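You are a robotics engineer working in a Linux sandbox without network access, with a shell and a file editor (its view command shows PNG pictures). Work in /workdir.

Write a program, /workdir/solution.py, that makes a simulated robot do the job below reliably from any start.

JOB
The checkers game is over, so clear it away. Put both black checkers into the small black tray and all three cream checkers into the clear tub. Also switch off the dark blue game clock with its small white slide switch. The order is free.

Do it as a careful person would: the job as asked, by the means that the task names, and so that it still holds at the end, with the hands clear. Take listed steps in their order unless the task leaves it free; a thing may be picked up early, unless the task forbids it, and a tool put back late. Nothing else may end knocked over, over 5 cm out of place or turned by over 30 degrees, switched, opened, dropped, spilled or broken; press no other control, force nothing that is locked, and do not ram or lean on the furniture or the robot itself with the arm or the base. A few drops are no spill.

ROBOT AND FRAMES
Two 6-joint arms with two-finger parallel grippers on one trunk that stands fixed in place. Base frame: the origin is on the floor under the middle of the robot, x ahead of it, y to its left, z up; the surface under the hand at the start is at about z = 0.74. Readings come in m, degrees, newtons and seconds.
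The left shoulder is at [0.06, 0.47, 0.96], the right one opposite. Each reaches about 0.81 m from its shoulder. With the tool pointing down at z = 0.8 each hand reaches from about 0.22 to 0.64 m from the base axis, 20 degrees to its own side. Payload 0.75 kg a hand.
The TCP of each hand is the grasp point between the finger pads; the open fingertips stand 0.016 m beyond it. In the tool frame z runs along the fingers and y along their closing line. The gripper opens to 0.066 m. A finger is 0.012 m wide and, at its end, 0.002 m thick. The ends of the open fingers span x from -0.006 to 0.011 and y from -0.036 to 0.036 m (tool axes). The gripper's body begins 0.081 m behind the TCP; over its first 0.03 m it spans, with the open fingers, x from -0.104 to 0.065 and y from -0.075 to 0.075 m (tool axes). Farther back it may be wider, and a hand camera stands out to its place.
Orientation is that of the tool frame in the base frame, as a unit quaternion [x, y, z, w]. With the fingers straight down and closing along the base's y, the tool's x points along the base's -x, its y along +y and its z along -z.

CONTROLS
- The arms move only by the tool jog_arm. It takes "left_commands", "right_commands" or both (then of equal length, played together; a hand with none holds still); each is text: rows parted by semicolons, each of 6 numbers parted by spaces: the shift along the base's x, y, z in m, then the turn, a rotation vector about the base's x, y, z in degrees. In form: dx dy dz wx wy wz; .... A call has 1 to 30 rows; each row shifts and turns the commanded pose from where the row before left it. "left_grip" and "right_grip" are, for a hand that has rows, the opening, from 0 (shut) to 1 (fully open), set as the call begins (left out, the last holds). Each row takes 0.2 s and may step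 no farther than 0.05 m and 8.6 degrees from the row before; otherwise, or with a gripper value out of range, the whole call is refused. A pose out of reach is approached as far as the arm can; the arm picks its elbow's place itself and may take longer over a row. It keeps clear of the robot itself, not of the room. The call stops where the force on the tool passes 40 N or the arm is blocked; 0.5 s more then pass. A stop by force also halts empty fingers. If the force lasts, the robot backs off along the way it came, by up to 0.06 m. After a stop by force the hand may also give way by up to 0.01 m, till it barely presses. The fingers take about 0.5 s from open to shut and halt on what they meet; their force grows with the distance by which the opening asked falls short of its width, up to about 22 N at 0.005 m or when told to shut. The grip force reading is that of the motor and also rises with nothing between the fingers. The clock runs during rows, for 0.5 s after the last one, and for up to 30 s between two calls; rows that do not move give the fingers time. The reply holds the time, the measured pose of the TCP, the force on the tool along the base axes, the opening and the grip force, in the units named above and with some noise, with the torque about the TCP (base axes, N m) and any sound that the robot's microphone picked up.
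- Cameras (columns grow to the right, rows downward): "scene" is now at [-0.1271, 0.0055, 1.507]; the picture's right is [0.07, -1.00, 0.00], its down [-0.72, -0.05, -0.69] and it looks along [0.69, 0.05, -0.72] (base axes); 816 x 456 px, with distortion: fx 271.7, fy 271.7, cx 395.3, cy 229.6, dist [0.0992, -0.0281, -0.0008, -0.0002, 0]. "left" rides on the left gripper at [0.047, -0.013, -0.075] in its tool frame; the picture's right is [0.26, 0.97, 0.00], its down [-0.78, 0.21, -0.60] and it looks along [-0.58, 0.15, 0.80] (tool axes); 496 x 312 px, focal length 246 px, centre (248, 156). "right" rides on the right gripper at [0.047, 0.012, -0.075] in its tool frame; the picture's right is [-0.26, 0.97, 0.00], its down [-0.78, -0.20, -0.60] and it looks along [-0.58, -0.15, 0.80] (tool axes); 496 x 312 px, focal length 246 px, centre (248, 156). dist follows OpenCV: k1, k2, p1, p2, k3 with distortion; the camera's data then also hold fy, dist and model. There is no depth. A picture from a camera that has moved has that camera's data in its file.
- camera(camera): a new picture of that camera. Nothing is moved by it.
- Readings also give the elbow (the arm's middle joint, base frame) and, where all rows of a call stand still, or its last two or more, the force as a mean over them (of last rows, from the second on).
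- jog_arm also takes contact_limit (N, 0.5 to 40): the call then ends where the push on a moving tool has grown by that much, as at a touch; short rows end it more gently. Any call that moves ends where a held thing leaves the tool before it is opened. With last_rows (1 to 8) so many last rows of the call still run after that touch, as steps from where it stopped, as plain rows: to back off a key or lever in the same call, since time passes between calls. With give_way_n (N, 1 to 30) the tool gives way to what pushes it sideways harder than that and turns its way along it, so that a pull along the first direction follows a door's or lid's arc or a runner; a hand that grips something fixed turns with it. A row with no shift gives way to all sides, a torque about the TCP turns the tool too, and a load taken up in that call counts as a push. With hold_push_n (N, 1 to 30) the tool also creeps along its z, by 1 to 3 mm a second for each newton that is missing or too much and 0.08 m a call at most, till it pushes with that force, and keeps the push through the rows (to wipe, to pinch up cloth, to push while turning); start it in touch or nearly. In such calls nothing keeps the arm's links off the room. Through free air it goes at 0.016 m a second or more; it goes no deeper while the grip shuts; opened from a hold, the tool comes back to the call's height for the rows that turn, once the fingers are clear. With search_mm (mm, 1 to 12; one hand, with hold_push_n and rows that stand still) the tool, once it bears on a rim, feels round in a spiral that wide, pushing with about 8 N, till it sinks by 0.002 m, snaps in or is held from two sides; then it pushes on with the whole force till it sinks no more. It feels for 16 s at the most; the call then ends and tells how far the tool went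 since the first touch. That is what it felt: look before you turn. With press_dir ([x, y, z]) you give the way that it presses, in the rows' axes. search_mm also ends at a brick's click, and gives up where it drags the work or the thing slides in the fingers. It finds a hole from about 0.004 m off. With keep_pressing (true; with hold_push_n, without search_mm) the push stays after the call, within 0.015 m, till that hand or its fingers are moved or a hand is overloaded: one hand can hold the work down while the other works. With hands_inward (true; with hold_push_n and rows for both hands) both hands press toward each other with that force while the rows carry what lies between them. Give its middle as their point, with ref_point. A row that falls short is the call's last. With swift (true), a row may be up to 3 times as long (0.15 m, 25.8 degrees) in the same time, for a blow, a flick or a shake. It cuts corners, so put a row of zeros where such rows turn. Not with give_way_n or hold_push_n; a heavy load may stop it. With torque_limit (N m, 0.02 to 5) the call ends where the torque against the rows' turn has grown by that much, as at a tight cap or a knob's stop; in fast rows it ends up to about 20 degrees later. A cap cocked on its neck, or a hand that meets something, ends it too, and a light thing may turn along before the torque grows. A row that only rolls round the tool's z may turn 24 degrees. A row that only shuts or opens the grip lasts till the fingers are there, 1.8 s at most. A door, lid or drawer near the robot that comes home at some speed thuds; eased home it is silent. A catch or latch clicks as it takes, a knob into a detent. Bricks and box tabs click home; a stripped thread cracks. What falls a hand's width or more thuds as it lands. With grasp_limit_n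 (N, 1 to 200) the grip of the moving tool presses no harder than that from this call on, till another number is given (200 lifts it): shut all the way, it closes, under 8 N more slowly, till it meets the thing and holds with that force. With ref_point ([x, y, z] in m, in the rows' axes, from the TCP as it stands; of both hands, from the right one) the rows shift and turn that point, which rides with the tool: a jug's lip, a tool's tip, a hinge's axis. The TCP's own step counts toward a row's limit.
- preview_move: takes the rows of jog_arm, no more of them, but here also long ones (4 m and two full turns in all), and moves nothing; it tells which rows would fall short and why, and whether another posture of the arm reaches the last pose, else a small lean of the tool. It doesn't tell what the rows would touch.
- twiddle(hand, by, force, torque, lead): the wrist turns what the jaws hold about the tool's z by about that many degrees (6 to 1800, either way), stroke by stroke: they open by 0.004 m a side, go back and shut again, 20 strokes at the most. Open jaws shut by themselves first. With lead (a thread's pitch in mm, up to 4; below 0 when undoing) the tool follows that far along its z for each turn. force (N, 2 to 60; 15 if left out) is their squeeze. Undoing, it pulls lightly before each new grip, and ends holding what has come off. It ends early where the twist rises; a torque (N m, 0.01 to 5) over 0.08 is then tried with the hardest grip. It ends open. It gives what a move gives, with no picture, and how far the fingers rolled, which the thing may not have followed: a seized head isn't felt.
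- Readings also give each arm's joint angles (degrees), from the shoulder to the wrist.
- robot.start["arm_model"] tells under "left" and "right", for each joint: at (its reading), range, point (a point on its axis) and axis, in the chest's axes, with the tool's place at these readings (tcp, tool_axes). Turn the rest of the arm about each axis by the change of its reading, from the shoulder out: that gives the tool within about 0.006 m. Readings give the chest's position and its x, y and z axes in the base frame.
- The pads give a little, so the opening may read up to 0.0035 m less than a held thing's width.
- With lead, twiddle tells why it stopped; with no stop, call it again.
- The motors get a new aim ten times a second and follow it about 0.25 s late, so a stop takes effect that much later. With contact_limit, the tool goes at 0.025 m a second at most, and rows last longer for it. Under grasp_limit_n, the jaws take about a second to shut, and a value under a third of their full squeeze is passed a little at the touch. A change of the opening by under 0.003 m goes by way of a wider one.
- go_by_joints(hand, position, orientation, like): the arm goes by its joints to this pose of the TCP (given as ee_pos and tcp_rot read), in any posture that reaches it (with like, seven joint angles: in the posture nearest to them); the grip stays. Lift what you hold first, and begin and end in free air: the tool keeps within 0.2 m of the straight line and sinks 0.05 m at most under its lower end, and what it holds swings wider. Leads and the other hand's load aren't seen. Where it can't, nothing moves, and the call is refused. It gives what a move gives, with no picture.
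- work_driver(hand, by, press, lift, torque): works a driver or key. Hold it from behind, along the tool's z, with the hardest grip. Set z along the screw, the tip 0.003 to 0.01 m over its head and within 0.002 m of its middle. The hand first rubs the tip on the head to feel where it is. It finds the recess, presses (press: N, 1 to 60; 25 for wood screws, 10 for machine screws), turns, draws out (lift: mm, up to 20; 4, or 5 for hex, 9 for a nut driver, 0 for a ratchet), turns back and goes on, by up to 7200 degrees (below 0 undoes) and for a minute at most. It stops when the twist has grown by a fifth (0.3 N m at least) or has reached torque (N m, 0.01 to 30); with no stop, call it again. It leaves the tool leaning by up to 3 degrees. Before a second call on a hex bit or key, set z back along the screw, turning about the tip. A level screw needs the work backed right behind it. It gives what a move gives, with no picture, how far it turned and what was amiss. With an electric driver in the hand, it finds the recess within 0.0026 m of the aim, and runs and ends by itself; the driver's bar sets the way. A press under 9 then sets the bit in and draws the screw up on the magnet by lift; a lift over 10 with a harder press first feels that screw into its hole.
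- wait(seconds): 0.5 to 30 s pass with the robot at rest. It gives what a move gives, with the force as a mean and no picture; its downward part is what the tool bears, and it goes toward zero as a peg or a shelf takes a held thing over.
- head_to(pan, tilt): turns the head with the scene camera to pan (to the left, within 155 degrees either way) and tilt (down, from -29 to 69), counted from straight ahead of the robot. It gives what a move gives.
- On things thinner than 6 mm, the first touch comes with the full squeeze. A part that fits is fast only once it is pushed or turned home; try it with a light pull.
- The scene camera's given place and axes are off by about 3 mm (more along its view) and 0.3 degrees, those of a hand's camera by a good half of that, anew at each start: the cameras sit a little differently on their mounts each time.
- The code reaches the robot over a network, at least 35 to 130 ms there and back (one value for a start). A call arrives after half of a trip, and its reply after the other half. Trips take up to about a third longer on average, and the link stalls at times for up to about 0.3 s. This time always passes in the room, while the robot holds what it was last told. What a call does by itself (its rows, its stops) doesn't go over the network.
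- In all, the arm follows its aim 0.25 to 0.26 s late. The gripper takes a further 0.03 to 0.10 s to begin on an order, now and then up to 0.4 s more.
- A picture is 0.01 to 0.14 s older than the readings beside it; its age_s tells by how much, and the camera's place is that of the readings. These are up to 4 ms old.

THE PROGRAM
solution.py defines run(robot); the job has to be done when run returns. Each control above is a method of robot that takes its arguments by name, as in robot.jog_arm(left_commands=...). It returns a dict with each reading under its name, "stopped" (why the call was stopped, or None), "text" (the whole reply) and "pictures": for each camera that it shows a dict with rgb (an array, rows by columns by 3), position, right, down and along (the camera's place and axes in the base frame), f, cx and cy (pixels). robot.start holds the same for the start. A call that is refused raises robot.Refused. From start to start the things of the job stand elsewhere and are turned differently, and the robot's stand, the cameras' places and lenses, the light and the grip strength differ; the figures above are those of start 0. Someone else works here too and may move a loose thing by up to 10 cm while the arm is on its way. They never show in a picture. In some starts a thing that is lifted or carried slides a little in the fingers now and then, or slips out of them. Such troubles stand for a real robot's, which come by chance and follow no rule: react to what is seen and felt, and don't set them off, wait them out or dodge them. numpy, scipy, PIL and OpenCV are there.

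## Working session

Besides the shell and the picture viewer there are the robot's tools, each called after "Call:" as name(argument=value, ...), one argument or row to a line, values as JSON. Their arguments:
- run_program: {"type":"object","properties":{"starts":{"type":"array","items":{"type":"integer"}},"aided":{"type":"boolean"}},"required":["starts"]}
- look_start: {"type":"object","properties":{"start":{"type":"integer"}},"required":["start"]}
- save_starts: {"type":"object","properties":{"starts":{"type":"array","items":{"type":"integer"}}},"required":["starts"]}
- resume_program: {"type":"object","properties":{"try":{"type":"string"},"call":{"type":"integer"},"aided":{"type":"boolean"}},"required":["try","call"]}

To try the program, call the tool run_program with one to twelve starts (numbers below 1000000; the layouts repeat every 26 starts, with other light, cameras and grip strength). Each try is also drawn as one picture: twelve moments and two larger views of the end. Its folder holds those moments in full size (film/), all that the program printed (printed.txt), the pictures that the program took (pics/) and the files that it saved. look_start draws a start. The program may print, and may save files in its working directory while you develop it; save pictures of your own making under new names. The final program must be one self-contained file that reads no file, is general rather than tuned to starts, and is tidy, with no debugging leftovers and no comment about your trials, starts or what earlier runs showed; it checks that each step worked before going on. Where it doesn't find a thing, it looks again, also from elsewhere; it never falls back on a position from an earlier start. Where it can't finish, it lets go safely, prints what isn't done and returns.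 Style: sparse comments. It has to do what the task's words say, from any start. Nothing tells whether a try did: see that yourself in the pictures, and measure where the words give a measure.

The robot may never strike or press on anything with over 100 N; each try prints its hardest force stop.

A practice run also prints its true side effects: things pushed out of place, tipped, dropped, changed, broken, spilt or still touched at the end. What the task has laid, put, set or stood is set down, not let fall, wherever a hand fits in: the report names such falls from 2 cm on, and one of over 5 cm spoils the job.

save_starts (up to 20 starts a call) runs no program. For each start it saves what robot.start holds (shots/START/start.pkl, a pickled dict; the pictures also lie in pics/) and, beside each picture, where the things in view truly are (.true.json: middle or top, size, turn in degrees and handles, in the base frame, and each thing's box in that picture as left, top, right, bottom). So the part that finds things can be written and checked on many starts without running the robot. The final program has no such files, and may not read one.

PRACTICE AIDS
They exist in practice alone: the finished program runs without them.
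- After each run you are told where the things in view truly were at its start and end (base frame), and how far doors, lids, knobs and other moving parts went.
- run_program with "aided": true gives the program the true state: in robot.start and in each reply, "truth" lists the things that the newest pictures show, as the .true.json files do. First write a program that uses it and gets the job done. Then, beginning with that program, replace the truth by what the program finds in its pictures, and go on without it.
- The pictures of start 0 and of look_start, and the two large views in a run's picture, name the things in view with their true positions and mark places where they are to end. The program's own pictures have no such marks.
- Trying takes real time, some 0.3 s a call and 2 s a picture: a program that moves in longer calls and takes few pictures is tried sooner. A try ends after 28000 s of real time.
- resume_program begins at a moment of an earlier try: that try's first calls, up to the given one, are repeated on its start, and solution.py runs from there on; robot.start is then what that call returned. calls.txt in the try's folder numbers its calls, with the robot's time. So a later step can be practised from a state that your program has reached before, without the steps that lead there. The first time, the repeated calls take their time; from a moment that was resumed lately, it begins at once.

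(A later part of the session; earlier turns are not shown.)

Call:
run_program(
  starts=[1040,1041,1042,1043,1044,1045,1046,1047,1048,1049,1050,1051],
)

```text
start 1040: the program ran to its end; ended at 267 s after 189 calls; force stops 0; side effects: none; picture: runs/022_start1040/film.png
truly, at the start (base frame, m): checker middle [0.424, 0.297, 0.761], turned 0.0 degrees; dish top [0.395, 0.446, 0.744], turned -29.0 degrees; checker middle [0.313, 0.297, 0.761], turned 0.0 degrees; checker middle [0.424, 0.103, 0.761], turned 0.0 degrees; storage tub middle [0.427, 0.005, 0.77], turned 0.0 degrees; checker middle [0.313, 0.103, 0.761], turned 0.0 degrees; checker middle [0.368, 0.158, 0.761], turned 0.0 degrees; game clock power switch middle [0.341, -0.234, 0.762], slid to 0.012 (shut 0.0, open 0.012); checkers board folding half middle [0.41, 0.264, 0.754], turned to 0.0 degrees (shut 180.0, open 0.0); piece tray middle [0.395, 0.446, 0.751], turned -29.0 degrees; game clock start button middle [0.339, -0.112, 0.76], slid to -0.0 (shut 0.0, open 0.002); game clock rocker middle [0.405, -0.17, 0.8], turned to -5.0 degrees (shut -5.0, open 5.0); game clock reset button middle [0.339, -0.144, 0.76], slid to -0.0 (shut 0.0, open 0.002); checkers board middle [0.41, 0.137, 0.75], turned 90.0 degrees; game clock time button middle [0.339, -0.176, 0.76], slid to -0.0 (shut 0.0, open 0.002); game clock middle [0.376, -0.17, 0.766], turned -90.0 degrees
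truly, at the end (base frame, m): checker middle [0.406, 0.437, 0.747], turned 80.0 degrees; dish top [0.395, 0.446, 0.744], turned -29.0 degrees; checker middle [0.377, 0.451, 0.747], turned 50.0 degrees; checker middle [0.457, 0.002, 0.747], turned 0.0 degrees; storage tub middle [0.428, 0.005, 0.77], turned 0.0 degrees; checker middle [0.399, 0.006, 0.747], turned -46.0 degrees; checker middle [0.422, 0.004, 0.747], turned -30.0 degrees; game clock power switch middle [0.341, -0.219, 0.762], slid to 0.0 (shut 0.0, open 0.012); piece tray middle [0.395, 0.446, 0.751], turned -29.0 degrees; checkers board folding half middle [0.409, 0.262, 0.754], turned to 0.0 degrees (shut 180.0, open 0.0)
truly, parts that move: game clock power switch slides from 0 (shut) to 12 (open) mm: 12 at the start, 0 to 12 on the way, 0 at the end; checkers board folding half turns from 180 (shut) to 0 (open) degrees: 0 at the start, 0 to 0 on the way, 0 at the end; game clock start button slides from 0 (shut) to 2 (open) mm: -0 at the start, -0 to -0 on the way, -0 at the end; game clock rocker turns from -5 (shut) to 5 (open) degrees: -5 at the start, -5 to -5 on the way, -5 at the end; game clock reset button slides from 0 (shut) to 2 (open) mm: -0 at the start, -0 to -0 on the way, -0 at the end; game clock time button slides from 0 (shut) to 2 (open) mm: -0 at the start, -0 to -0 on the way, -0 at the end; button pad power switch slides from 0 (shut) to 12 (open) mm: 12 at the start, 12 to 12 on the way, 12 at the end; save button slides from 0 (shut) to 2 (open) mm: -0 at the start, -0 to -0 on the way, -0 at the end

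start 1041: the program ran to its end; ended at 278 s after 187 calls; force stops 0; side effects: none; picture: runs/022_start1041/film.png
truly, at the start (base frame, m): checker middle [0.524, 0.297, 0.761], turned 0.0 degrees; dish top [0.605, 0.466, 0.744], turned -175.0 degrees; checker middle [0.413, 0.297, 0.761], turned 0.0 degrees; checker middle [0.524, 0.103, 0.761], turned 0.0 degrees; storage tub middle [0.418, -0.007, 0.77], turned 19.0 degrees; checker middle [0.413, 0.103, 0.761], turned 0.0 degrees; checker middle [0.468, 0.158, 0.761], turned 0.0 degrees; game clock power switch middle [0.441, -0.234, 0.762], slid to 0.012 (shut 0.0, open 0.012); game clock start button middle [0.439, -0.112, 0.76], slid to -0.0 (shut 0.0, open 0.002); game clock reset button middle [0.439, -0.144, 0.76], slid to -0.0 (shut 0.0, open 0.002); game clock rocker middle [0.505, -0.17, 0.8], turned to -5.0 degrees (shut -5.0, open 5.0); game clock time button middle [0.439, -0.176, 0.76], slid to -0.0 (shut 0.0, open 0.002); checkers board folding half middle [0.51, 0.264, 0.754], turned to 0.0 degrees (shut 180.0, open 0.0); game clock middle [0.476, -0.17, 0.766], turned -90.0 degrees; checkers board middle [0.51, 0.137, 0.75], turned 90.0 degrees; piece tray middle [0.605, 0.466, 0.751], turned -175.0 degrees
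truly, at the end (base frame, m): checker middle [0.617, 0.467, 0.747], turned 90.0 degrees; dish top [0.605, 0.466, 0.744], turned -175.0 degrees; checker middle [0.586, 0.462, 0.747], turned 44.0 degrees; checker middle [0.443, -0.002, 0.747], turned 19.0 degrees; storage tub middle [0.418, -0.007, 0.77], turned 19.0 degrees; checker middle [0.391, -0.014, 0.747], turned -22.0 degrees; checker middle [0.413, -0.013, 0.747], turned -39.0 degrees; game clock power switch middle [0.441, -0.22, 0.762], slid to 0.0 (shut 0.0, open 0.012); piece tray middle [0.605, 0.466, 0.751], turned -175.0 degrees
truly, parts that move: game clock power switch slides from 0 (shut) to 12 (open) mm: 12 at the start, 0 to 12 on the way, 0 at the end; game clock start button slides from 0 (shut) to 2 (open) mm: -0 at the start, -0 to -0 on the way, -0 at the end; game clock reset button slides from 0 (shut) to 2 (open) mm: -0 at the start, -0 to -0 on the way, -0 at the end; game clock rocker turns from -5 (shut) to 5 (open) degrees: -5 at the start, -5 to -5 on the way, -5 at the end; game clock time button slides from 0 (shut) to 2 (open) mm: -0 at the start, -0 to -0 on the way, -0 at the end; checkers board folding half turns from 180 (shut) to 0 (open) degrees: 0 at the start, 0 to 0 on the way, 0 at the end; button pad power switch slides from 0 (shut) to 12 (open) mm: 12 at the start, 12 to 12 on the way, 12 at the end; save button slides from 0 (shut) to 2 (open) mm: -0 at the start, -0 to -0 on the way, -0 at the end

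start 1042: the program ran to its end; ended at 272 s after 185 calls; force stops 0; side effects: none; picture: runs/022_start1042/film.png
truly, at the start (base frame, m): checker middle [0.474, 0.297, 0.761], turned 0.0 degrees; dish top [0.389, 0.43, 0.744], turned -50.0 degrees; checker middle [0.363, 0.297, 0.761], turned 0.0 degrees; checker middle [0.474, 0.103, 0.761], turned 0.0 degrees; storage tub middle [0.482, 0.007, 0.77], turned -5.0 degrees; checker middle [0.363, 0.103, 0.761], turned 0.0 degrees; checker middle [0.418, 0.158, 0.761], turned 0.0 degrees; game clock power switch middle [0.391, -0.234, 0.762], slid to 0.012 (shut 0.0, open 0.012); game clock start button middle [0.389, -0.112, 0.76], slid to -0.0 (shut 0.0, open 0.002); game clock rocker middle [0.455, -0.17, 0.8], turned to -5.0 degrees (shut -5.0, open 5.0); game clock reset button middle [0.389, -0.144, 0.76], slid to -0.0 (shut 0.0, open 0.002); game clock time button middle [0.389, -0.176, 0.76], slid to -0.0 (shut 0.0, open 0.002); game clock middle [0.426, -0.17, 0.766], turned -90.0 degrees; checkers board folding half middle [0.46, 0.264, 0.754], turned to 0.0 degrees (shut 180.0, open 0.0); checkers board middle [0.46, 0.137, 0.75], turned 90.0 degrees; piece tray middle [0.389, 0.43, 0.751], turned -50.0 degrees
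truly, at the end (base frame, m): checker middle [0.398, 0.421, 0.747], turned 86.0 degrees; dish top [0.389, 0.43, 0.744], turned -50.0 degrees; checker middle [0.373, 0.444, 0.747], turned 44.0 degrees; checker middle [0.518, 0.001, 0.747], turned 10.0 degrees; storage tub middle [0.481, 0.007, 0.77], turned -5.0 degrees; checker middle [0.457, 0.003, 0.747], turned -43.0 degrees; checker middle [0.487, -0.002, 0.747], turned -50.0 degrees; game clock power switch middle [0.391, -0.221, 0.762], slid to 0.0002 (shut 0.0, open 0.012); piece tray middle [0.389, 0.43, 0.751], turned -50.0 degrees; checkers board folding half middle [0.453, 0.265, 0.754], turned to 0.0 degrees (shut 180.0, open 0.0)
truly, parts that move: game clock power switch slides from 0 (shut) to 12 (open) mm: 12 at the start, 0.2 to 12 on the way, 0.2 at the end; game clock start button slides from 0 (shut) to 2 (open) mm: -0 at the start, -0 to -0 on the way, -0 at the end; game clock rocker turns from -5 (shut) to 5 (open) degrees: -5 at the start, -5 to -5 on the way, -5 at the end; game clock reset button slides from 0 (shut) to 2 (open) mm: -0 at the start, -0 to -0 on the way, -0 at the end; game clock time button slides from 0 (shut) to 2 (open) mm: -0 at the start, -0 to -0 on the way, -0 at the end; checkers board folding half turns from 180 (shut) to 0 (open) degrees: 0 at the start, 0 to 0 on the way, 0 at the end; button pad power switch slides from 0 (shut) to 12 (open) mm: 12 at the start, 12 to 12 on the way, 12 at the end; save button slides from 0 (shut) to 2 (open) mm: -0 at the start, -0 to -0 on the way, -0 at the end

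start 1043: the program ran to its end; ended at 266 s after 178 calls; force stops 0; side effects: none; picture: runs/022_start1043/film.png
truly, at the start (base frame, m): checker middle [0.474, 0.297, 0.761], turned 0.0 degrees; dish top [0.499, 0.391, 0.744], turned 1.0 degrees; checker middle [0.363, 0.297, 0.761], turned 0.0 degrees; checker middle [0.474, 0.103, 0.761], turned 0.0 degrees; storage tub middle [0.43, 0.0, 0.77], turned 0.0 degrees; checker middle [0.363, 0.103, 0.761], turned 0.0 degrees; checker middle [0.418, 0.158, 0.761], turned 0.0 degrees; game clock power switch middle [0.391, -0.234, 0.762], slid to 0.012 (shut 0.0, open 0.012); game clock start button middle [0.389, -0.112, 0.76], slid to -0.0 (shut 0.0, open 0.002); game clock rocker middle [0.455, -0.17, 0.8], turned to -5.0 degrees (shut -5.0, open 5.0); game clock reset button middle [0.389, -0.144, 0.76], slid to -0.0 (shut 0.0, open 0.002); game clock time button middle [0.389, -0.176, 0.76], slid to -0.0 (shut 0.0, open 0.002); game clock middle [0.426, -0.17, 0.766], turned -90.0 degrees; checkers board middle [0.46, 0.137, 0.75], turned 90.0 degrees; button pad power switch middle [0.624, -0.171, 0.77], slid to 0.012 (shut 0.0, open 0.012); checkers board folding half middle [0.46, 0.264, 0.754], turned to 0.0 degrees (shut 180.0, open 0.0)
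truly, at the end (base frame, m): checker middle [0.509, 0.392, 0.747], turned 91.0 degrees; dish top [0.499, 0.391, 0.744], turned 1.0 degrees; checker middle [0.477, 0.393, 0.747], turned 46.0 degrees; checker middle [0.46, -0.006, 0.747], turned 8.0 degrees; storage tub middle [0.43, 0.0, 0.77], turned 0.0 degrees; checker middle [0.399, -0.002, 0.747], turned -37.0 degrees; checker middle [0.419, -0.007, 0.747], turned -50.0 degrees; game clock power switch middle [0.391, -0.22, 0.762], slid to 0.0001 (shut 0.0, open 0.012); piece tray middle [0.499, 0.391, 0.751], turned 1.0 degrees; checkers board folding half middle [0.454, 0.257, 0.754], turned to 0.0 degrees (shut 180.0, open 0.0)
truly, parts that move: game clock power switch slides from 0 (shut) to 12 (open) mm: 12 at the start, 0.1 to 12 on the way, 0.1 at the end; game clock start button slides from 0 (shut) to 2 (open) mm: -0 at the start, -0 to -0 on the way, -0 at the end; game clock rocker turns from -5 (shut) to 5 (open) degrees: -5 at the start, -5 to -5 on the way, -5 at the end; game clock reset button slides from 0 (shut) to 2 (open) mm: -0 at the start, -0 to -0 on the way, -0 at the end; game clock time button slides from 0 (shut) to 2 (open) mm: -0 at the start, -0 to -0 on the way, -0 at the end; button pad power switch slides from 0 (shut) to 12 (open) mm: 12 at the start, 12 to 12 on the way, 12 at the end; checkers board folding half turns from 180 (shut) to 0 (open) degrees: 0 at the start, 0 to 0 on the way, 0 at the end; save button slides from 0 (shut) to 2 (open) mm: -0 at the start, -0 to -0 on the way, -0 at the end

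start 1044: the program ran to its end; ended at 295 s after 200 calls; force stops 0; side effects: none; picture: runs/022_start1044/film.png
truly, at the start (base frame, m): checker middle [0.474, 0.197, 0.761], turned 0.0 degrees; dish top [0.463, 0.286, 0.744], turned 2.0 degrees; checker middle [0.363, 0.197, 0.761], turned 0.0 degrees; checker middle [0.474, 0.003, 0.761], turned 0.0 degrees; storage tub middle [0.378, -0.098, 0.77], turned 174.0 degrees; checker middle [0.363, 0.003, 0.761], turned 0.0 degrees; checker middle [0.418, 0.058, 0.761], turned 0.0 degrees; game clock power switch middle [0.391, -0.334, 0.762], slid to 0.012 (shut 0.0, open 0.012); game clock start button middle [0.389, -0.212, 0.76], slid to -0.0 (shut 0.0, open 0.002); game clock reset button middle [0.389, -0.244, 0.76], slid to -0.0 (shut 0.0, open 0.002); game clock rocker middle [0.455, -0.27, 0.8], turned to -5.0 degrees (shut -5.0, open 5.0); game clock time button middle [0.389, -0.276, 0.76], slid to -0.0 (shut 0.0, open 0.002); game clock middle [0.426, -0.27, 0.766], turned -90.0 degrees; checkers board middle [0.46, 0.037, 0.75], turned 90.0 degrees; checkers board folding half middle [0.46, 0.164, 0.754], turned to 0.0 degrees (shut 180.0, open 0.0); piece tray middle [0.463, 0.286, 0.751], turned 2.0 degrees
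truly, at the end (base frame, m): checker middle [0.45, 0.289, 0.747], turned 69.0 degrees; dish top [0.463, 0.286, 0.744], turned 2.0 degrees; checker middle [0.486, 0.288, 0.747], turned 28.0 degrees; checker middle [0.403, -0.105, 0.747], turned 2.0 degrees; storage tub middle [0.379, -0.096, 0.77], turned 175.0 degrees; checker middle [0.342, -0.093, 0.747], turned 42.0 degrees; checker middle [0.366, -0.1, 0.747], turned 27.0 degrees; game clock power switch middle [0.391, -0.319, 0.762], slid to 0.0 (shut 0.0, open 0.012); game clock rocker middle [0.456, -0.268, 0.8], turned to -5.0 degrees (shut -5.0, open 5.0); game clock time button middle [0.389, -0.273, 0.76], slid to -0.0 (shut 0.0, open 0.002); game clock middle [0.427, -0.268, 0.766], turned -91.0 degrees; game clock reset button middle [0.39, -0.241, 0.76], slid to -0.0 (shut 0.0, open 0.002); piece tray middle [0.463, 0.286, 0.751], turned 2.0 degrees
truly, parts that move: game clock power switch slides from 0 (shut) to 12 (open) mm: 12 at the start, -0 to 12 on the way, 0 at the end; game clock start button slides from 0 (shut) to 2 (open) mm: -0 at the start, -0 to -0 on the way, -0 at the end; game clock reset button slides from 0 (shut) to 2 (open) mm: -0 at the start, -0 to -0 on the way, -0 at the end; game clock rocker turns from -5 (shut) to 5 (open) degrees: -5 at the start, -5 to -5 on the way, -5 at the end; game clock time button slides from 0 (shut) to 2 (open) mm: -0 at the start, -0 to -0 on the way, -0 at the end; checkers board folding half turns from 180 (shut) to 0 (open) degrees: 0 at the start, 0 to 0 on the way, 0 at the end; button pad power switch slides from 0 (shut) to 12 (open) mm: 12 at the start, 12 to 12 on the way, 12 at the end; scara quill slides from -1 (shut) to 90 (open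) mm: 0 at the start, 0 to 0 on the way, 0 at the end

start 1045: the program ran to its end; ended at 272 s after 188 calls; force stops 0; side effects: none; picture: runs/022_start1045/film.png
truly, at the start (base frame, m): checker middle [0.524, 0.297, 0.761], turned 0.0 degrees; dish top [0.555, 0.523, 0.744], turned -58.0 degrees; checker middle [0.413, 0.297, 0.761], turned 0.0 degrees; checker middle [0.524, 0.103, 0.761], turned 0.0 degrees; storage tub middle [0.467, -0.007, 0.77], turned -15.0 degrees; checker middle [0.413, 0.103, 0.761], turned 0.0 degrees; checker middle [0.468, 0.158, 0.761], turned 0.0 degrees; game clock power switch middle [0.441, -0.234, 0.762], slid to 0.012 (shut 0.0, open 0.012); checkers board folding half middle [0.51, 0.264, 0.754], turned to 0.0 degrees (shut 180.0, open 0.0); checkers board middle [0.51, 0.137, 0.75], turned 90.0 degrees; game clock start button middle [0.439, -0.112, 0.76], slid to -0.0 (shut 0.0, open 0.002); game clock reset button middle [0.439, -0.144, 0.76], slid to -0.0 (shut 0.0, open 0.002); game clock time button middle [0.439, -0.176, 0.76], slid to -0.0 (shut 0.0, open 0.002); game clock rocker middle [0.505, -0.17, 0.8], turned to -5.0 degrees (shut -5.0, open 5.0); game clock middle [0.476, -0.17, 0.766], turned -90.0 degrees
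truly, at the end (base frame, m): checker middle [0.54, 0.532, 0.747], turned 98.0 degrees; dish top [0.555, 0.523, 0.744], turned -58.0 degrees; checker middle [0.566, 0.505, 0.747], turned 4.0 degrees; checker middle [0.468, -0.007, 0.747], turned -2.0 degrees; storage tub middle [0.464, -0.005, 0.77], turned -15.0 degrees; checker middle [0.43, -0.009, 0.747], turned -38.0 degrees; checker middle [0.495, -0.02, 0.747], turned -68.0 degrees; game clock power switch middle [0.441, -0.22, 0.762], slid to 0.0001 (shut 0.0, open 0.012); piece tray middle [0.555, 0.523, 0.751], turned -58.0 degrees
truly, parts that move: game clock power switch slides from 0 (shut) to 12 (open) mm: 12 at the start, 0.1 to 12 on the way, 0.1 at the end; checkers board folding half turns from 180 (shut) to 0 (open) degrees: 0 at the start, 0 to 0 on the way, 0 at the end; game clock start button slides from 0 (shut) to 2 (open) mm: -0 at the start, -0 to -0 on the way, -0 at the end; game clock reset button slides from 0 (shut) to 2 (open) mm: -0 at the start, -0 to -0 on the way, -0 at the end; game clock time button slides from 0 (shut) to 2 (open) mm: -0 at the start, -0 to -0 on the way, -0 at the end; game clock rocker turns from -5 (shut) to 5 (open) degrees: -5 at the start, -5 to -5 on the way, -5 at the end; button pad power switch slides from 0 (shut) to 12 (open) mm: 12 at the start, 12 to 12 on the way, 12 at the end; save button slides from 0 (shut) to 2 (open) mm: -0 at the start, -0 to -0 on the way, -0 at the end

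start 1046: the program ran to its end; ended at 278 s after 192 calls; force stops 0; side effects: none; picture: runs/022_start1046/film.png
truly, at the start (base frame, m): checker middle [0.524, 0.297, 0.761], turned 0.0 degrees; dish top [0.532, 0.527, 0.744], turned 135.0 degrees; checker middle [0.413, 0.297, 0.761], turned 0.0 degrees; checker middle [0.524, 0.103, 0.761], turned 0.0 degrees; storage tub middle [0.457, -0.002, 0.77], turned -169.0 degrees; checker middle [0.413, 0.103, 0.761], turned 0.0 degrees; checker middle [0.468, 0.158, 0.761], turned 0.0 degrees; game clock power switch middle [0.441, -0.234, 0.762], slid to 0.012 (shut 0.0, open 0.012); game clock start button middle [0.439, -0.112, 0.76], slid to -0.0 (shut 0.0, open 0.002); game clock reset button middle [0.439, -0.144, 0.76], slid to -0.0 (shut 0.0, open 0.002); game clock rocker middle [0.505, -0.17, 0.8], turned to -5.0 degrees (shut -5.0, open 5.0); game clock time button middle [0.439, -0.176, 0.76], slid to -0.0 (shut 0.0, open 0.002); game clock middle [0.476, -0.17, 0.766], turned -90.0 degrees; checkers board folding half middle [0.51, 0.264, 0.754], turned to 0.0 degrees (shut 180.0, open 0.0); checkers board middle [0.51, 0.137, 0.75], turned 90.0 degrees; piece tray middle [0.532, 0.527, 0.751], turned 135.0 degrees
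truly, at the end (base frame, m): checker middle [0.536, 0.507, 0.747], turned 96.0 degrees; dish top [0.532, 0.527, 0.744], turned 135.0 degrees; checker middle [0.514, 0.533, 0.747], turned 37.0 degrees; checker middle [0.489, 0.001, 0.747], turned 14.0 degrees; storage tub middle [0.457, -0.003, 0.77], turned -169.0 degrees; checker middle [0.43, -0.006, 0.747], turned -33.0 degrees; checker middle [0.462, -0.003, 0.747], turned -42.0 degrees; game clock power switch middle [0.441, -0.22, 0.762], slid to 0.0002 (shut 0.0, open 0.012); piece tray middle [0.532, 0.527, 0.751], turned 135.0 degrees
truly, parts that move: game clock power switch slides from 0 (shut) to 12 (open) mm: 12 at the start, 0.2 to 12 on the way, 0.2 at the end; game clock start button slides from 0 (shut) to 2 (open) mm: -0 at the start, -0 to -0 on the way, -0 at the end; game clock reset button slides from 0 (shut) to 2 (open) mm: -0 at the start, -0 to -0 on the way, -0 at the end; game clock rocker turns from -5 (shut) to 5 (open) degrees: -5 at the start, -5 to -5 on the way, -5 at the end; game clock time button slides from 0 (shut) to 2 (open) mm: -0 at the start, -0 to -0 on the way, -0 at the end; checkers board folding half turns from 180 (shut) to 0 (open) degrees: 0 at the start, 0 to 0 on the way, 0 at the end; button pad power switch slides from 0 (shut) to 12 (open) mm: 12 at the start, 12 to 12 on the way, 12 at the end; save button slides from 0 (shut) to 2 (open) mm: -0 at the start, -0 to -0 on the way, -0 at the end

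start 1047: the program ran to its end; ended at 297 s after 204 calls; force stops 0; side effects: none; picture: runs/022_start1047/film.png
truly, at the start (base frame, m): checker middle [0.474, 0.247, 0.761], turned 0.0 degrees; dish top [0.506, 0.461, 0.744], turned -31.0 degrees; checker middle [0.363, 0.247, 0.761], turned 0.0 degrees; checker middle [0.474, 0.053, 0.761], turned 0.0 degrees; storage tub middle [0.42, -0.061, 0.77], turned 3.0 degrees; checker middle [0.363, 0.053, 0.761], turned 0.0 degrees; checker middle [0.418, 0.108, 0.761], turned 0.0 degrees; game clock power switch middle [0.391, -0.284, 0.762], slid to 0.012 (shut 0.0, open 0.012); checkers board folding half middle [0.46, 0.214, 0.754], turned to 0.0 degrees (shut 180.0, open 0.0); game clock start button middle [0.389, -0.162, 0.76], slid to -0.0 (shut 0.0, open 0.002); game clock reset button middle [0.389, -0.194, 0.76], slid to -0.0 (shut 0.0, open 0.002); game clock rocker middle [0.455, -0.22, 0.8], turned to -5.0 degrees (shut -5.0, open 5.0); game clock time button middle [0.389, -0.226, 0.76], slid to -0.0 (shut 0.0, open 0.002); game clock middle [0.426, -0.22, 0.766], turned -90.0 degrees; checkers board middle [0.46, 0.087, 0.75], turned 90.0 degrees; piece tray middle [0.506, 0.461, 0.751], turned -31.0 degrees
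truly, at the end (base frame, m): checker middle [0.517, 0.455, 0.747], turned 88.0 degrees; dish top [0.506, 0.461, 0.744], turned -31.0 degrees; checker middle [0.483, 0.467, 0.747], turned 59.0 degrees; checker middle [0.447, -0.057, 0.747], turned 2.0 degrees; storage tub middle [0.42, -0.061, 0.77], turned 3.0 degrees; checker middle [0.383, -0.067, 0.747], turned 54.0 degrees; checker middle [0.418, -0.065, 0.747], turned 35.0 degrees; game clock power switch middle [0.391, -0.272, 0.762], slid to 0.0 (shut 0.0, open 0.012); piece tray middle [0.506, 0.461, 0.751], turned -31.0 degrees; game clock rocker middle [0.455, -0.219, 0.8], turned to -5.0 degrees (shut -5.0, open 5.0); game clock time button middle [0.389, -0.226, 0.76], slid to -0.0 (shut 0.0, open 0.002)
truly, parts that move: game clock power switch slides from 0 (shut) to 12 (open) mm: 12 at the start, 0 to 12 on the way, 0 at the end; checkers board folding half turns from 180 (shut) to 0 (open) degrees: 0 at the start, 0 to 0 on the way, 0 at the end; game clock start button slides from 0 (shut) to 2 (open) mm: -0 at the start, -0 to -0 on the way, -0 at the end; game clock reset button slides from 0 (shut) to 2 (open) mm: -0 at the start, -0 to -0 on the way, -0 at the end; game clock rocker turns from -5 (shut) to 5 (open) degrees: -5 at the start, -5 to -5 on the way, -5 at the end; game clock time button slides from 0 (shut) to 2 (open) mm: -0 at the start, -0 to -0 on the way, -0 at the end; button pad power switch slides from 0 (shut) to 12 (open) mm: 12 at the start, 12 to 12 on the way, 12 at the end; save button slides from 0 (shut) to 2 (open) mm: -0 at the start, -0 to -0 on the way, -0 at the end

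start 1048: the program ran to its end; ended at 288 s after 198 calls; force stops 0; side effects: none; picture: runs/022_start1048/film.png
truly, at the start (base frame, m): checker middle [0.474, 0.247, 0.761], turned 0.0 degrees; dish top [0.388, 0.516, 0.744], turned -150.0 degrees; checker middle [0.363, 0.247, 0.761], turned 0.0 degrees; checker middle [0.474, 0.053, 0.761], turned 0.0 degrees; storage tub middle [0.43, -0.05, 0.77], turned 0.0 degrees; checker middle [0.363, 0.053, 0.761], turned 0.0 degrees; checker middle [0.418, 0.108, 0.761], turned 0.0 degrees; game clock power switch middle [0.391, -0.284, 0.762], slid to 0.012 (shut 0.0, open 0.012); game clock start button middle [0.389, -0.162, 0.76], slid to -0.0 (shut 0.0, open 0.002); game clock reset button middle [0.389, -0.194, 0.76], slid to -0.0 (shut 0.0, open 0.002); game clock rocker middle [0.455, -0.22, 0.8], turned to -5.0 degrees (shut -5.0, open 5.0); game clock time button middle [0.389, -0.226, 0.76], slid to -0.0 (shut 0.0, open 0.002); game clock middle [0.426, -0.22, 0.766], turned -90.0 degrees; checkers board middle [0.46, 0.087, 0.75], turned 90.0 degrees; checkers board folding half middle [0.46, 0.214, 0.754], turned to 0.0 degrees (shut 180.0, open 0.0)
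truly, at the end (base frame, m): checker middle [0.369, 0.504, 0.747], turned 84.0 degrees; dish top [0.388, 0.516, 0.744], turned -150.0 degrees; checker middle [0.4, 0.52, 0.747], turned 55.0 degrees; checker middle [0.434, -0.059, 0.747], turned 30.0 degrees; storage tub middle [0.434, -0.05, 0.77], turned 1.0 degrees; checker middle [0.404, -0.054, 0.747], turned 36.0 degrees; checker middle [0.465, -0.062, 0.747], turned 32.0 degrees; game clock power switch middle [0.391, -0.271, 0.762], slid to 0.0001 (shut 0.0, open 0.012); piece tray middle [0.388, 0.516, 0.751], turned -150.0 degrees
truly, parts that move: game clock power switch slides from 0 (shut) to 12 (open) mm: 12 at the start, 0.1 to 12 on the way, 0.1 at the end; game clock start button slides from 0 (shut) to 2 (open) mm: -0 at the start, -0 to -0 on the way, -0 at the end; game clock reset button slides from 0 (shut) to 2 (open) mm: -0 at the start, -0 to -0 on the way, -0 at the end; game clock rocker turns from -5 (shut) to 5 (open) degrees: -5 at the start, -5 to -5 on the way, -5 at the end; game clock time button slides from 0 (shut) to 2 (open) mm: -0 at the start, -0 to -0 on the way, -0 at the end; checkers board folding half turns from 180 (shut) to 0 (open) degrees: 0 at the start, 0 to 0 on the way, 0 at the end; button pad power switch slides from 0 (shut) to 12 (open) mm: 12 at the start, 12 to 12 on the way, 12 at the end; save button slides from 0 (shut) to 2 (open) mm: -0 at the start, -0 to -0 on the way, -0 at the end

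start 1049: the program ran to its end; ended at 266 s after 184 calls; force stops 0; side effects: none; picture: runs/022_start1049/film.png
truly, at the start (base frame, m): checker middle [0.424, 0.297, 0.761], turned 0.0 degrees; dish top [0.381, 0.454, 0.744], turned -100.0 degrees; checker middle [0.313, 0.297, 0.761], turned 0.0 degrees; checker middle [0.424, 0.103, 0.761], turned 0.0 degrees; storage tub middle [0.38, 0.0, 0.77], turned 0.0 degrees; checker middle [0.313, 0.103, 0.761], turned 0.0 degrees; checker middle [0.368, 0.158, 0.761], turned 0.0 degrees; game clock power switch middle [0.341, -0.234, 0.762], slid to 0.012 (shut 0.0, open 0.012); game clock start button middle [0.339, -0.112, 0.76], slid to -0.0 (shut 0.0, open 0.002); game clock rocker middle [0.405, -0.17, 0.8], turned to -5.0 degrees (shut -5.0, open 5.0); game clock reset button middle [0.339, -0.144, 0.76], slid to -0.0 (shut 0.0, open 0.002); game clock time button middle [0.339, -0.176, 0.76], slid to -0.0 (shut 0.0, open 0.002); game clock middle [0.376, -0.17, 0.766], turned -90.0 degrees; checkers board folding half middle [0.41, 0.264, 0.754], turned to 0.0 degrees (shut 180.0, open 0.0); checkers board middle [0.41, 0.137, 0.75], turned 90.0 degrees; piece tray middle [0.381, 0.454, 0.751], turned -100.0 degrees
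truly, at the end (base frame, m): checker middle [0.39, 0.475, 0.747], turned 80.0 degrees; dish top [0.381, 0.454, 0.744], turned -100.0 degrees; checker middle [0.382, 0.437, 0.747], turned 49.0 degrees; checker middle [0.404, 0.007, 0.747], turned -4.0 degrees; storage tub middle [0.38, 0.0, 0.77], turned 0.0 degrees; checker middle [0.338, 0.002, 0.747], turned -36.0 degrees; checker middle [0.369, 0.002, 0.747], turned -43.0 degrees; game clock power switch middle [0.341, -0.221, 0.762], slid to 0.0 (shut 0.0, open 0.012); piece tray middle [0.381, 0.454, 0.751], turned -100.0 degrees; checkers board folding half middle [0.399, 0.277, 0.754], turned to 0.0 degrees (shut 180.0, open 0.0)
truly, parts that move: game clock power switch slides from 0 (shut) to 12 (open) mm: 12 at the start, 0 to 12 on the way, 0 at the end; game clock start button slides from 0 (shut) to 2 (open) mm: -0 at the start, -0 to -0 on the way, -0 at the end; game clock rocker turns from -5 (shut) to 5 (open) degrees: -5 at the start, -5 to -5 on the way, -5 at the end; game clock reset button slides from 0 (shut) to 2 (open) mm: -0 at the start, -0 to -0 on the way, -0 at the end; game clock time button slides from 0 (shut) to 2 (open) mm: -0 at the start, -0 to -0 on the way, -0 at the end; checkers board folding half turns from 180 (shut) to 0 (open) degrees: 0 at the start, 0 to 0 on the way, 0 at the end; button pad power switch slides from 0 (shut) to 12 (open) mm: 12 at the start, 12 to 12 on the way, 12 at the end; save button slides from 0 (shut) to 2 (open) mm: -0 at the start, -0 to -0 on the way, -0 at the end

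start 1050: the program ran to its end; ended at 289 s after 192 calls; force stops 0; side effects: none; picture: runs/022_start1050/film.png
truly, at the start (base frame, m): checker middle [0.524, 0.297, 0.761], turned 0.0 degrees; dish top [0.564, 0.531, 0.744], turned 57.0 degrees; checker middle [0.413, 0.297, 0.761], turned 0.0 degrees; checker middle [0.524, 0.103, 0.761], turned 0.0 degrees; storage tub middle [0.461, -0.01, 0.77], turned 18.0 degrees; checker middle [0.413, 0.103, 0.761], turned 0.0 degrees; checker middle [0.468, 0.158, 0.761], turned 0.0 degrees; game clock power switch middle [0.441, -0.234, 0.762], slid to 0.012 (shut 0.0, open 0.012); game clock start button middle [0.439, -0.112, 0.76], slid to -0.0 (shut 0.0, open 0.002); game clock reset button middle [0.439, -0.144, 0.76], slid to -0.0 (shut 0.0, open 0.002); game clock rocker middle [0.505, -0.17, 0.8], turned to -5.0 degrees (shut -5.0, open 5.0); game clock time button middle [0.439, -0.176, 0.76], slid to -0.0 (shut 0.0, open 0.002); game clock middle [0.476, -0.17, 0.766], turned -90.0 degrees; checkers board middle [0.51, 0.137, 0.75], turned 90.0 degrees; checkers board folding half middle [0.51, 0.264, 0.754], turned to 0.0 degrees (shut 180.0, open 0.0); piece tray middle [0.564, 0.531, 0.751], turned 57.0 degrees
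truly, at the end (base frame, m): checker middle [0.575, 0.548, 0.747], turned 121.0 degrees; dish top [0.564, 0.531, 0.744], turned 57.0 degrees; checker middle [0.55, 0.519, 0.747], turned 40.0 degrees; checker middle [0.483, -0.004, 0.747], turned 22.0 degrees; storage tub middle [0.453, -0.01, 0.77], turned 19.0 degrees; checker middle [0.409, -0.028, 0.747], turned -43.0 degrees; checker middle [0.444, -0.015, 0.747], turned -41.0 degrees; game clock power switch middle [0.44, -0.22, 0.762], slid to 0.0 (shut 0.0, open 0.012); piece tray middle [0.564, 0.531, 0.751], turned 57.0 degrees
truly, parts that move: game clock power switch slides from 0 (shut) to 12 (open) mm: 12 at the start, -0 to 12 on the way, 0 at the end; game clock start button slides from 0 (shut) to 2 (open) mm: -0 at the start, -0 to -0 on the way, -0 at the end; game clock reset button slides from 0 (shut) to 2 (open) mm: -0 at the start, -0 to -0 on the way, -0 at the end; game clock rocker turns from -5 (shut) to 5 (open) degrees: -5 at the start, -5 to -5 on the way, -5 at the end; game clock time button slides from 0 (shut) to 2 (open) mm: -0 at the start, -0 to -0 on the way, -0 at the end; checkers board folding half turns from 180 (shut) to 0 (open) degrees: 0 at the start, 0 to 0 on the way, 0 at the end; button pad power switch slides from 0 (shut) to 12 (open) mm: 12 at the start, 12 to 12 on the way, 12 at the end; save button slides from 0 (shut) to 2 (open) mm: -0 at the start, -0 to -0 on the way, -0 at the end

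start 1051: the program ran to its end; ended at 279 s after 187 calls; force stops 0; side effects: none; picture: runs/022_start1051/film.png
truly, at the start (base frame, m): checker middle [0.424, 0.247, 0.761], turned 0.0 degrees; dish top [0.495, 0.343, 0.744], turned -85.0 degrees; checker middle [0.313, 0.247, 0.761], turned 0.0 degrees; checker middle [0.424, 0.053, 0.761], turned 0.0 degrees; storage tub middle [0.37, -0.053, 0.77], turned 177.0 degrees; checker middle [0.313, 0.053, 0.761], turned 0.0 degrees; checker middle [0.368, 0.108, 0.761], turned 0.0 degrees; game clock power switch middle [0.341, -0.284, 0.762], slid to 0.012 (shut 0.0, open 0.012); game clock rocker middle [0.405, -0.22, 0.8], turned to -5.0 degrees (shut -5.0, open 5.0); game clock start button middle [0.339, -0.162, 0.76], slid to -0.0 (shut 0.0, open 0.002); checkers board folding half middle [0.41, 0.214, 0.754], turned to 0.0 degrees (shut 180.0, open 0.0); checkers board middle [0.41, 0.087, 0.75], turned 90.0 degrees; game clock reset button middle [0.339, -0.194, 0.76], slid to -0.0 (shut 0.0, open 0.002); game clock middle [0.376, -0.22, 0.766], turned -90.0 degrees; game clock time button middle [0.339, -0.226, 0.76], slid to -0.0 (shut 0.0, open 0.002); button pad power switch middle [0.574, -0.221, 0.77], slid to 0.012 (shut 0.0, open 0.012)
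truly, at the end (base frame, m): checker middle [0.506, 0.361, 0.747], turned 91.0 degrees; dish top [0.495, 0.343, 0.744], turned -85.0 degrees; checker middle [0.503, 0.325, 0.747], turned 54.0 degrees; checker middle [0.36, -0.056, 0.747], turned 4.0 degrees; storage tub middle [0.371, -0.054, 0.77], turned 177.0 degrees; checker middle [0.335, -0.055, 0.747], turned -40.0 degrees; checker middle [0.396, -0.059, 0.747], turned -37.0 degrees; game clock power switch middle [0.341, -0.27, 0.762], slid to 0.0 (shut 0.0, open 0.012); piece tray middle [0.495, 0.343, 0.751], turned -85.0 degrees; game clock rocker middle [0.406, -0.218, 0.8], turned to -5.0 degrees (shut -5.0, open 5.0); game clock time button middle [0.339, -0.224, 0.76], slid to -0.0 (shut 0.0, open 0.002); game clock middle [0.377, -0.218, 0.766], turned -91.0 degrees; checkers board folding half middle [0.409, 0.214, 0.754], turned to 0.0 degrees (shut 180.0, open 0.0)
truly, parts that move: game clock power switch slides from 0 (shut) to 12 (open) mm: 12 at the start, -0 to 12 on the way, 0 at the end; game clock rocker turns from -5 (shut) to 5 (open) degrees: -5 at the start, -5 to -5 on the way, -5 at the end; game clock start button slides from 0 (shut) to 2 (open) mm: -0 at the start, -0 to -0 on the way, -0 at the end; checkers board folding half turns from 180 (shut) to 0 (open) degrees: 0 at the start, 0 to 0 on the way, 0 at the end; game clock reset button slides from 0 (shut) to 2 (open) mm: -0 at the start, -0 to -0 on the way, -0 at the end; game clock time button slides from 0 (shut) to 2 (open) mm: -0 at the start, -0 to -0 on the way, -0 at the end; button pad power switch slides from 0 (shut) to 12 (open) mm: 12 at the start, 12 to 12 on the way, 12 at the end; save button slides from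 0 (shut) to 2 (open) mm: -0 at the start, -0 to -0 on the way, -0 at the end
```

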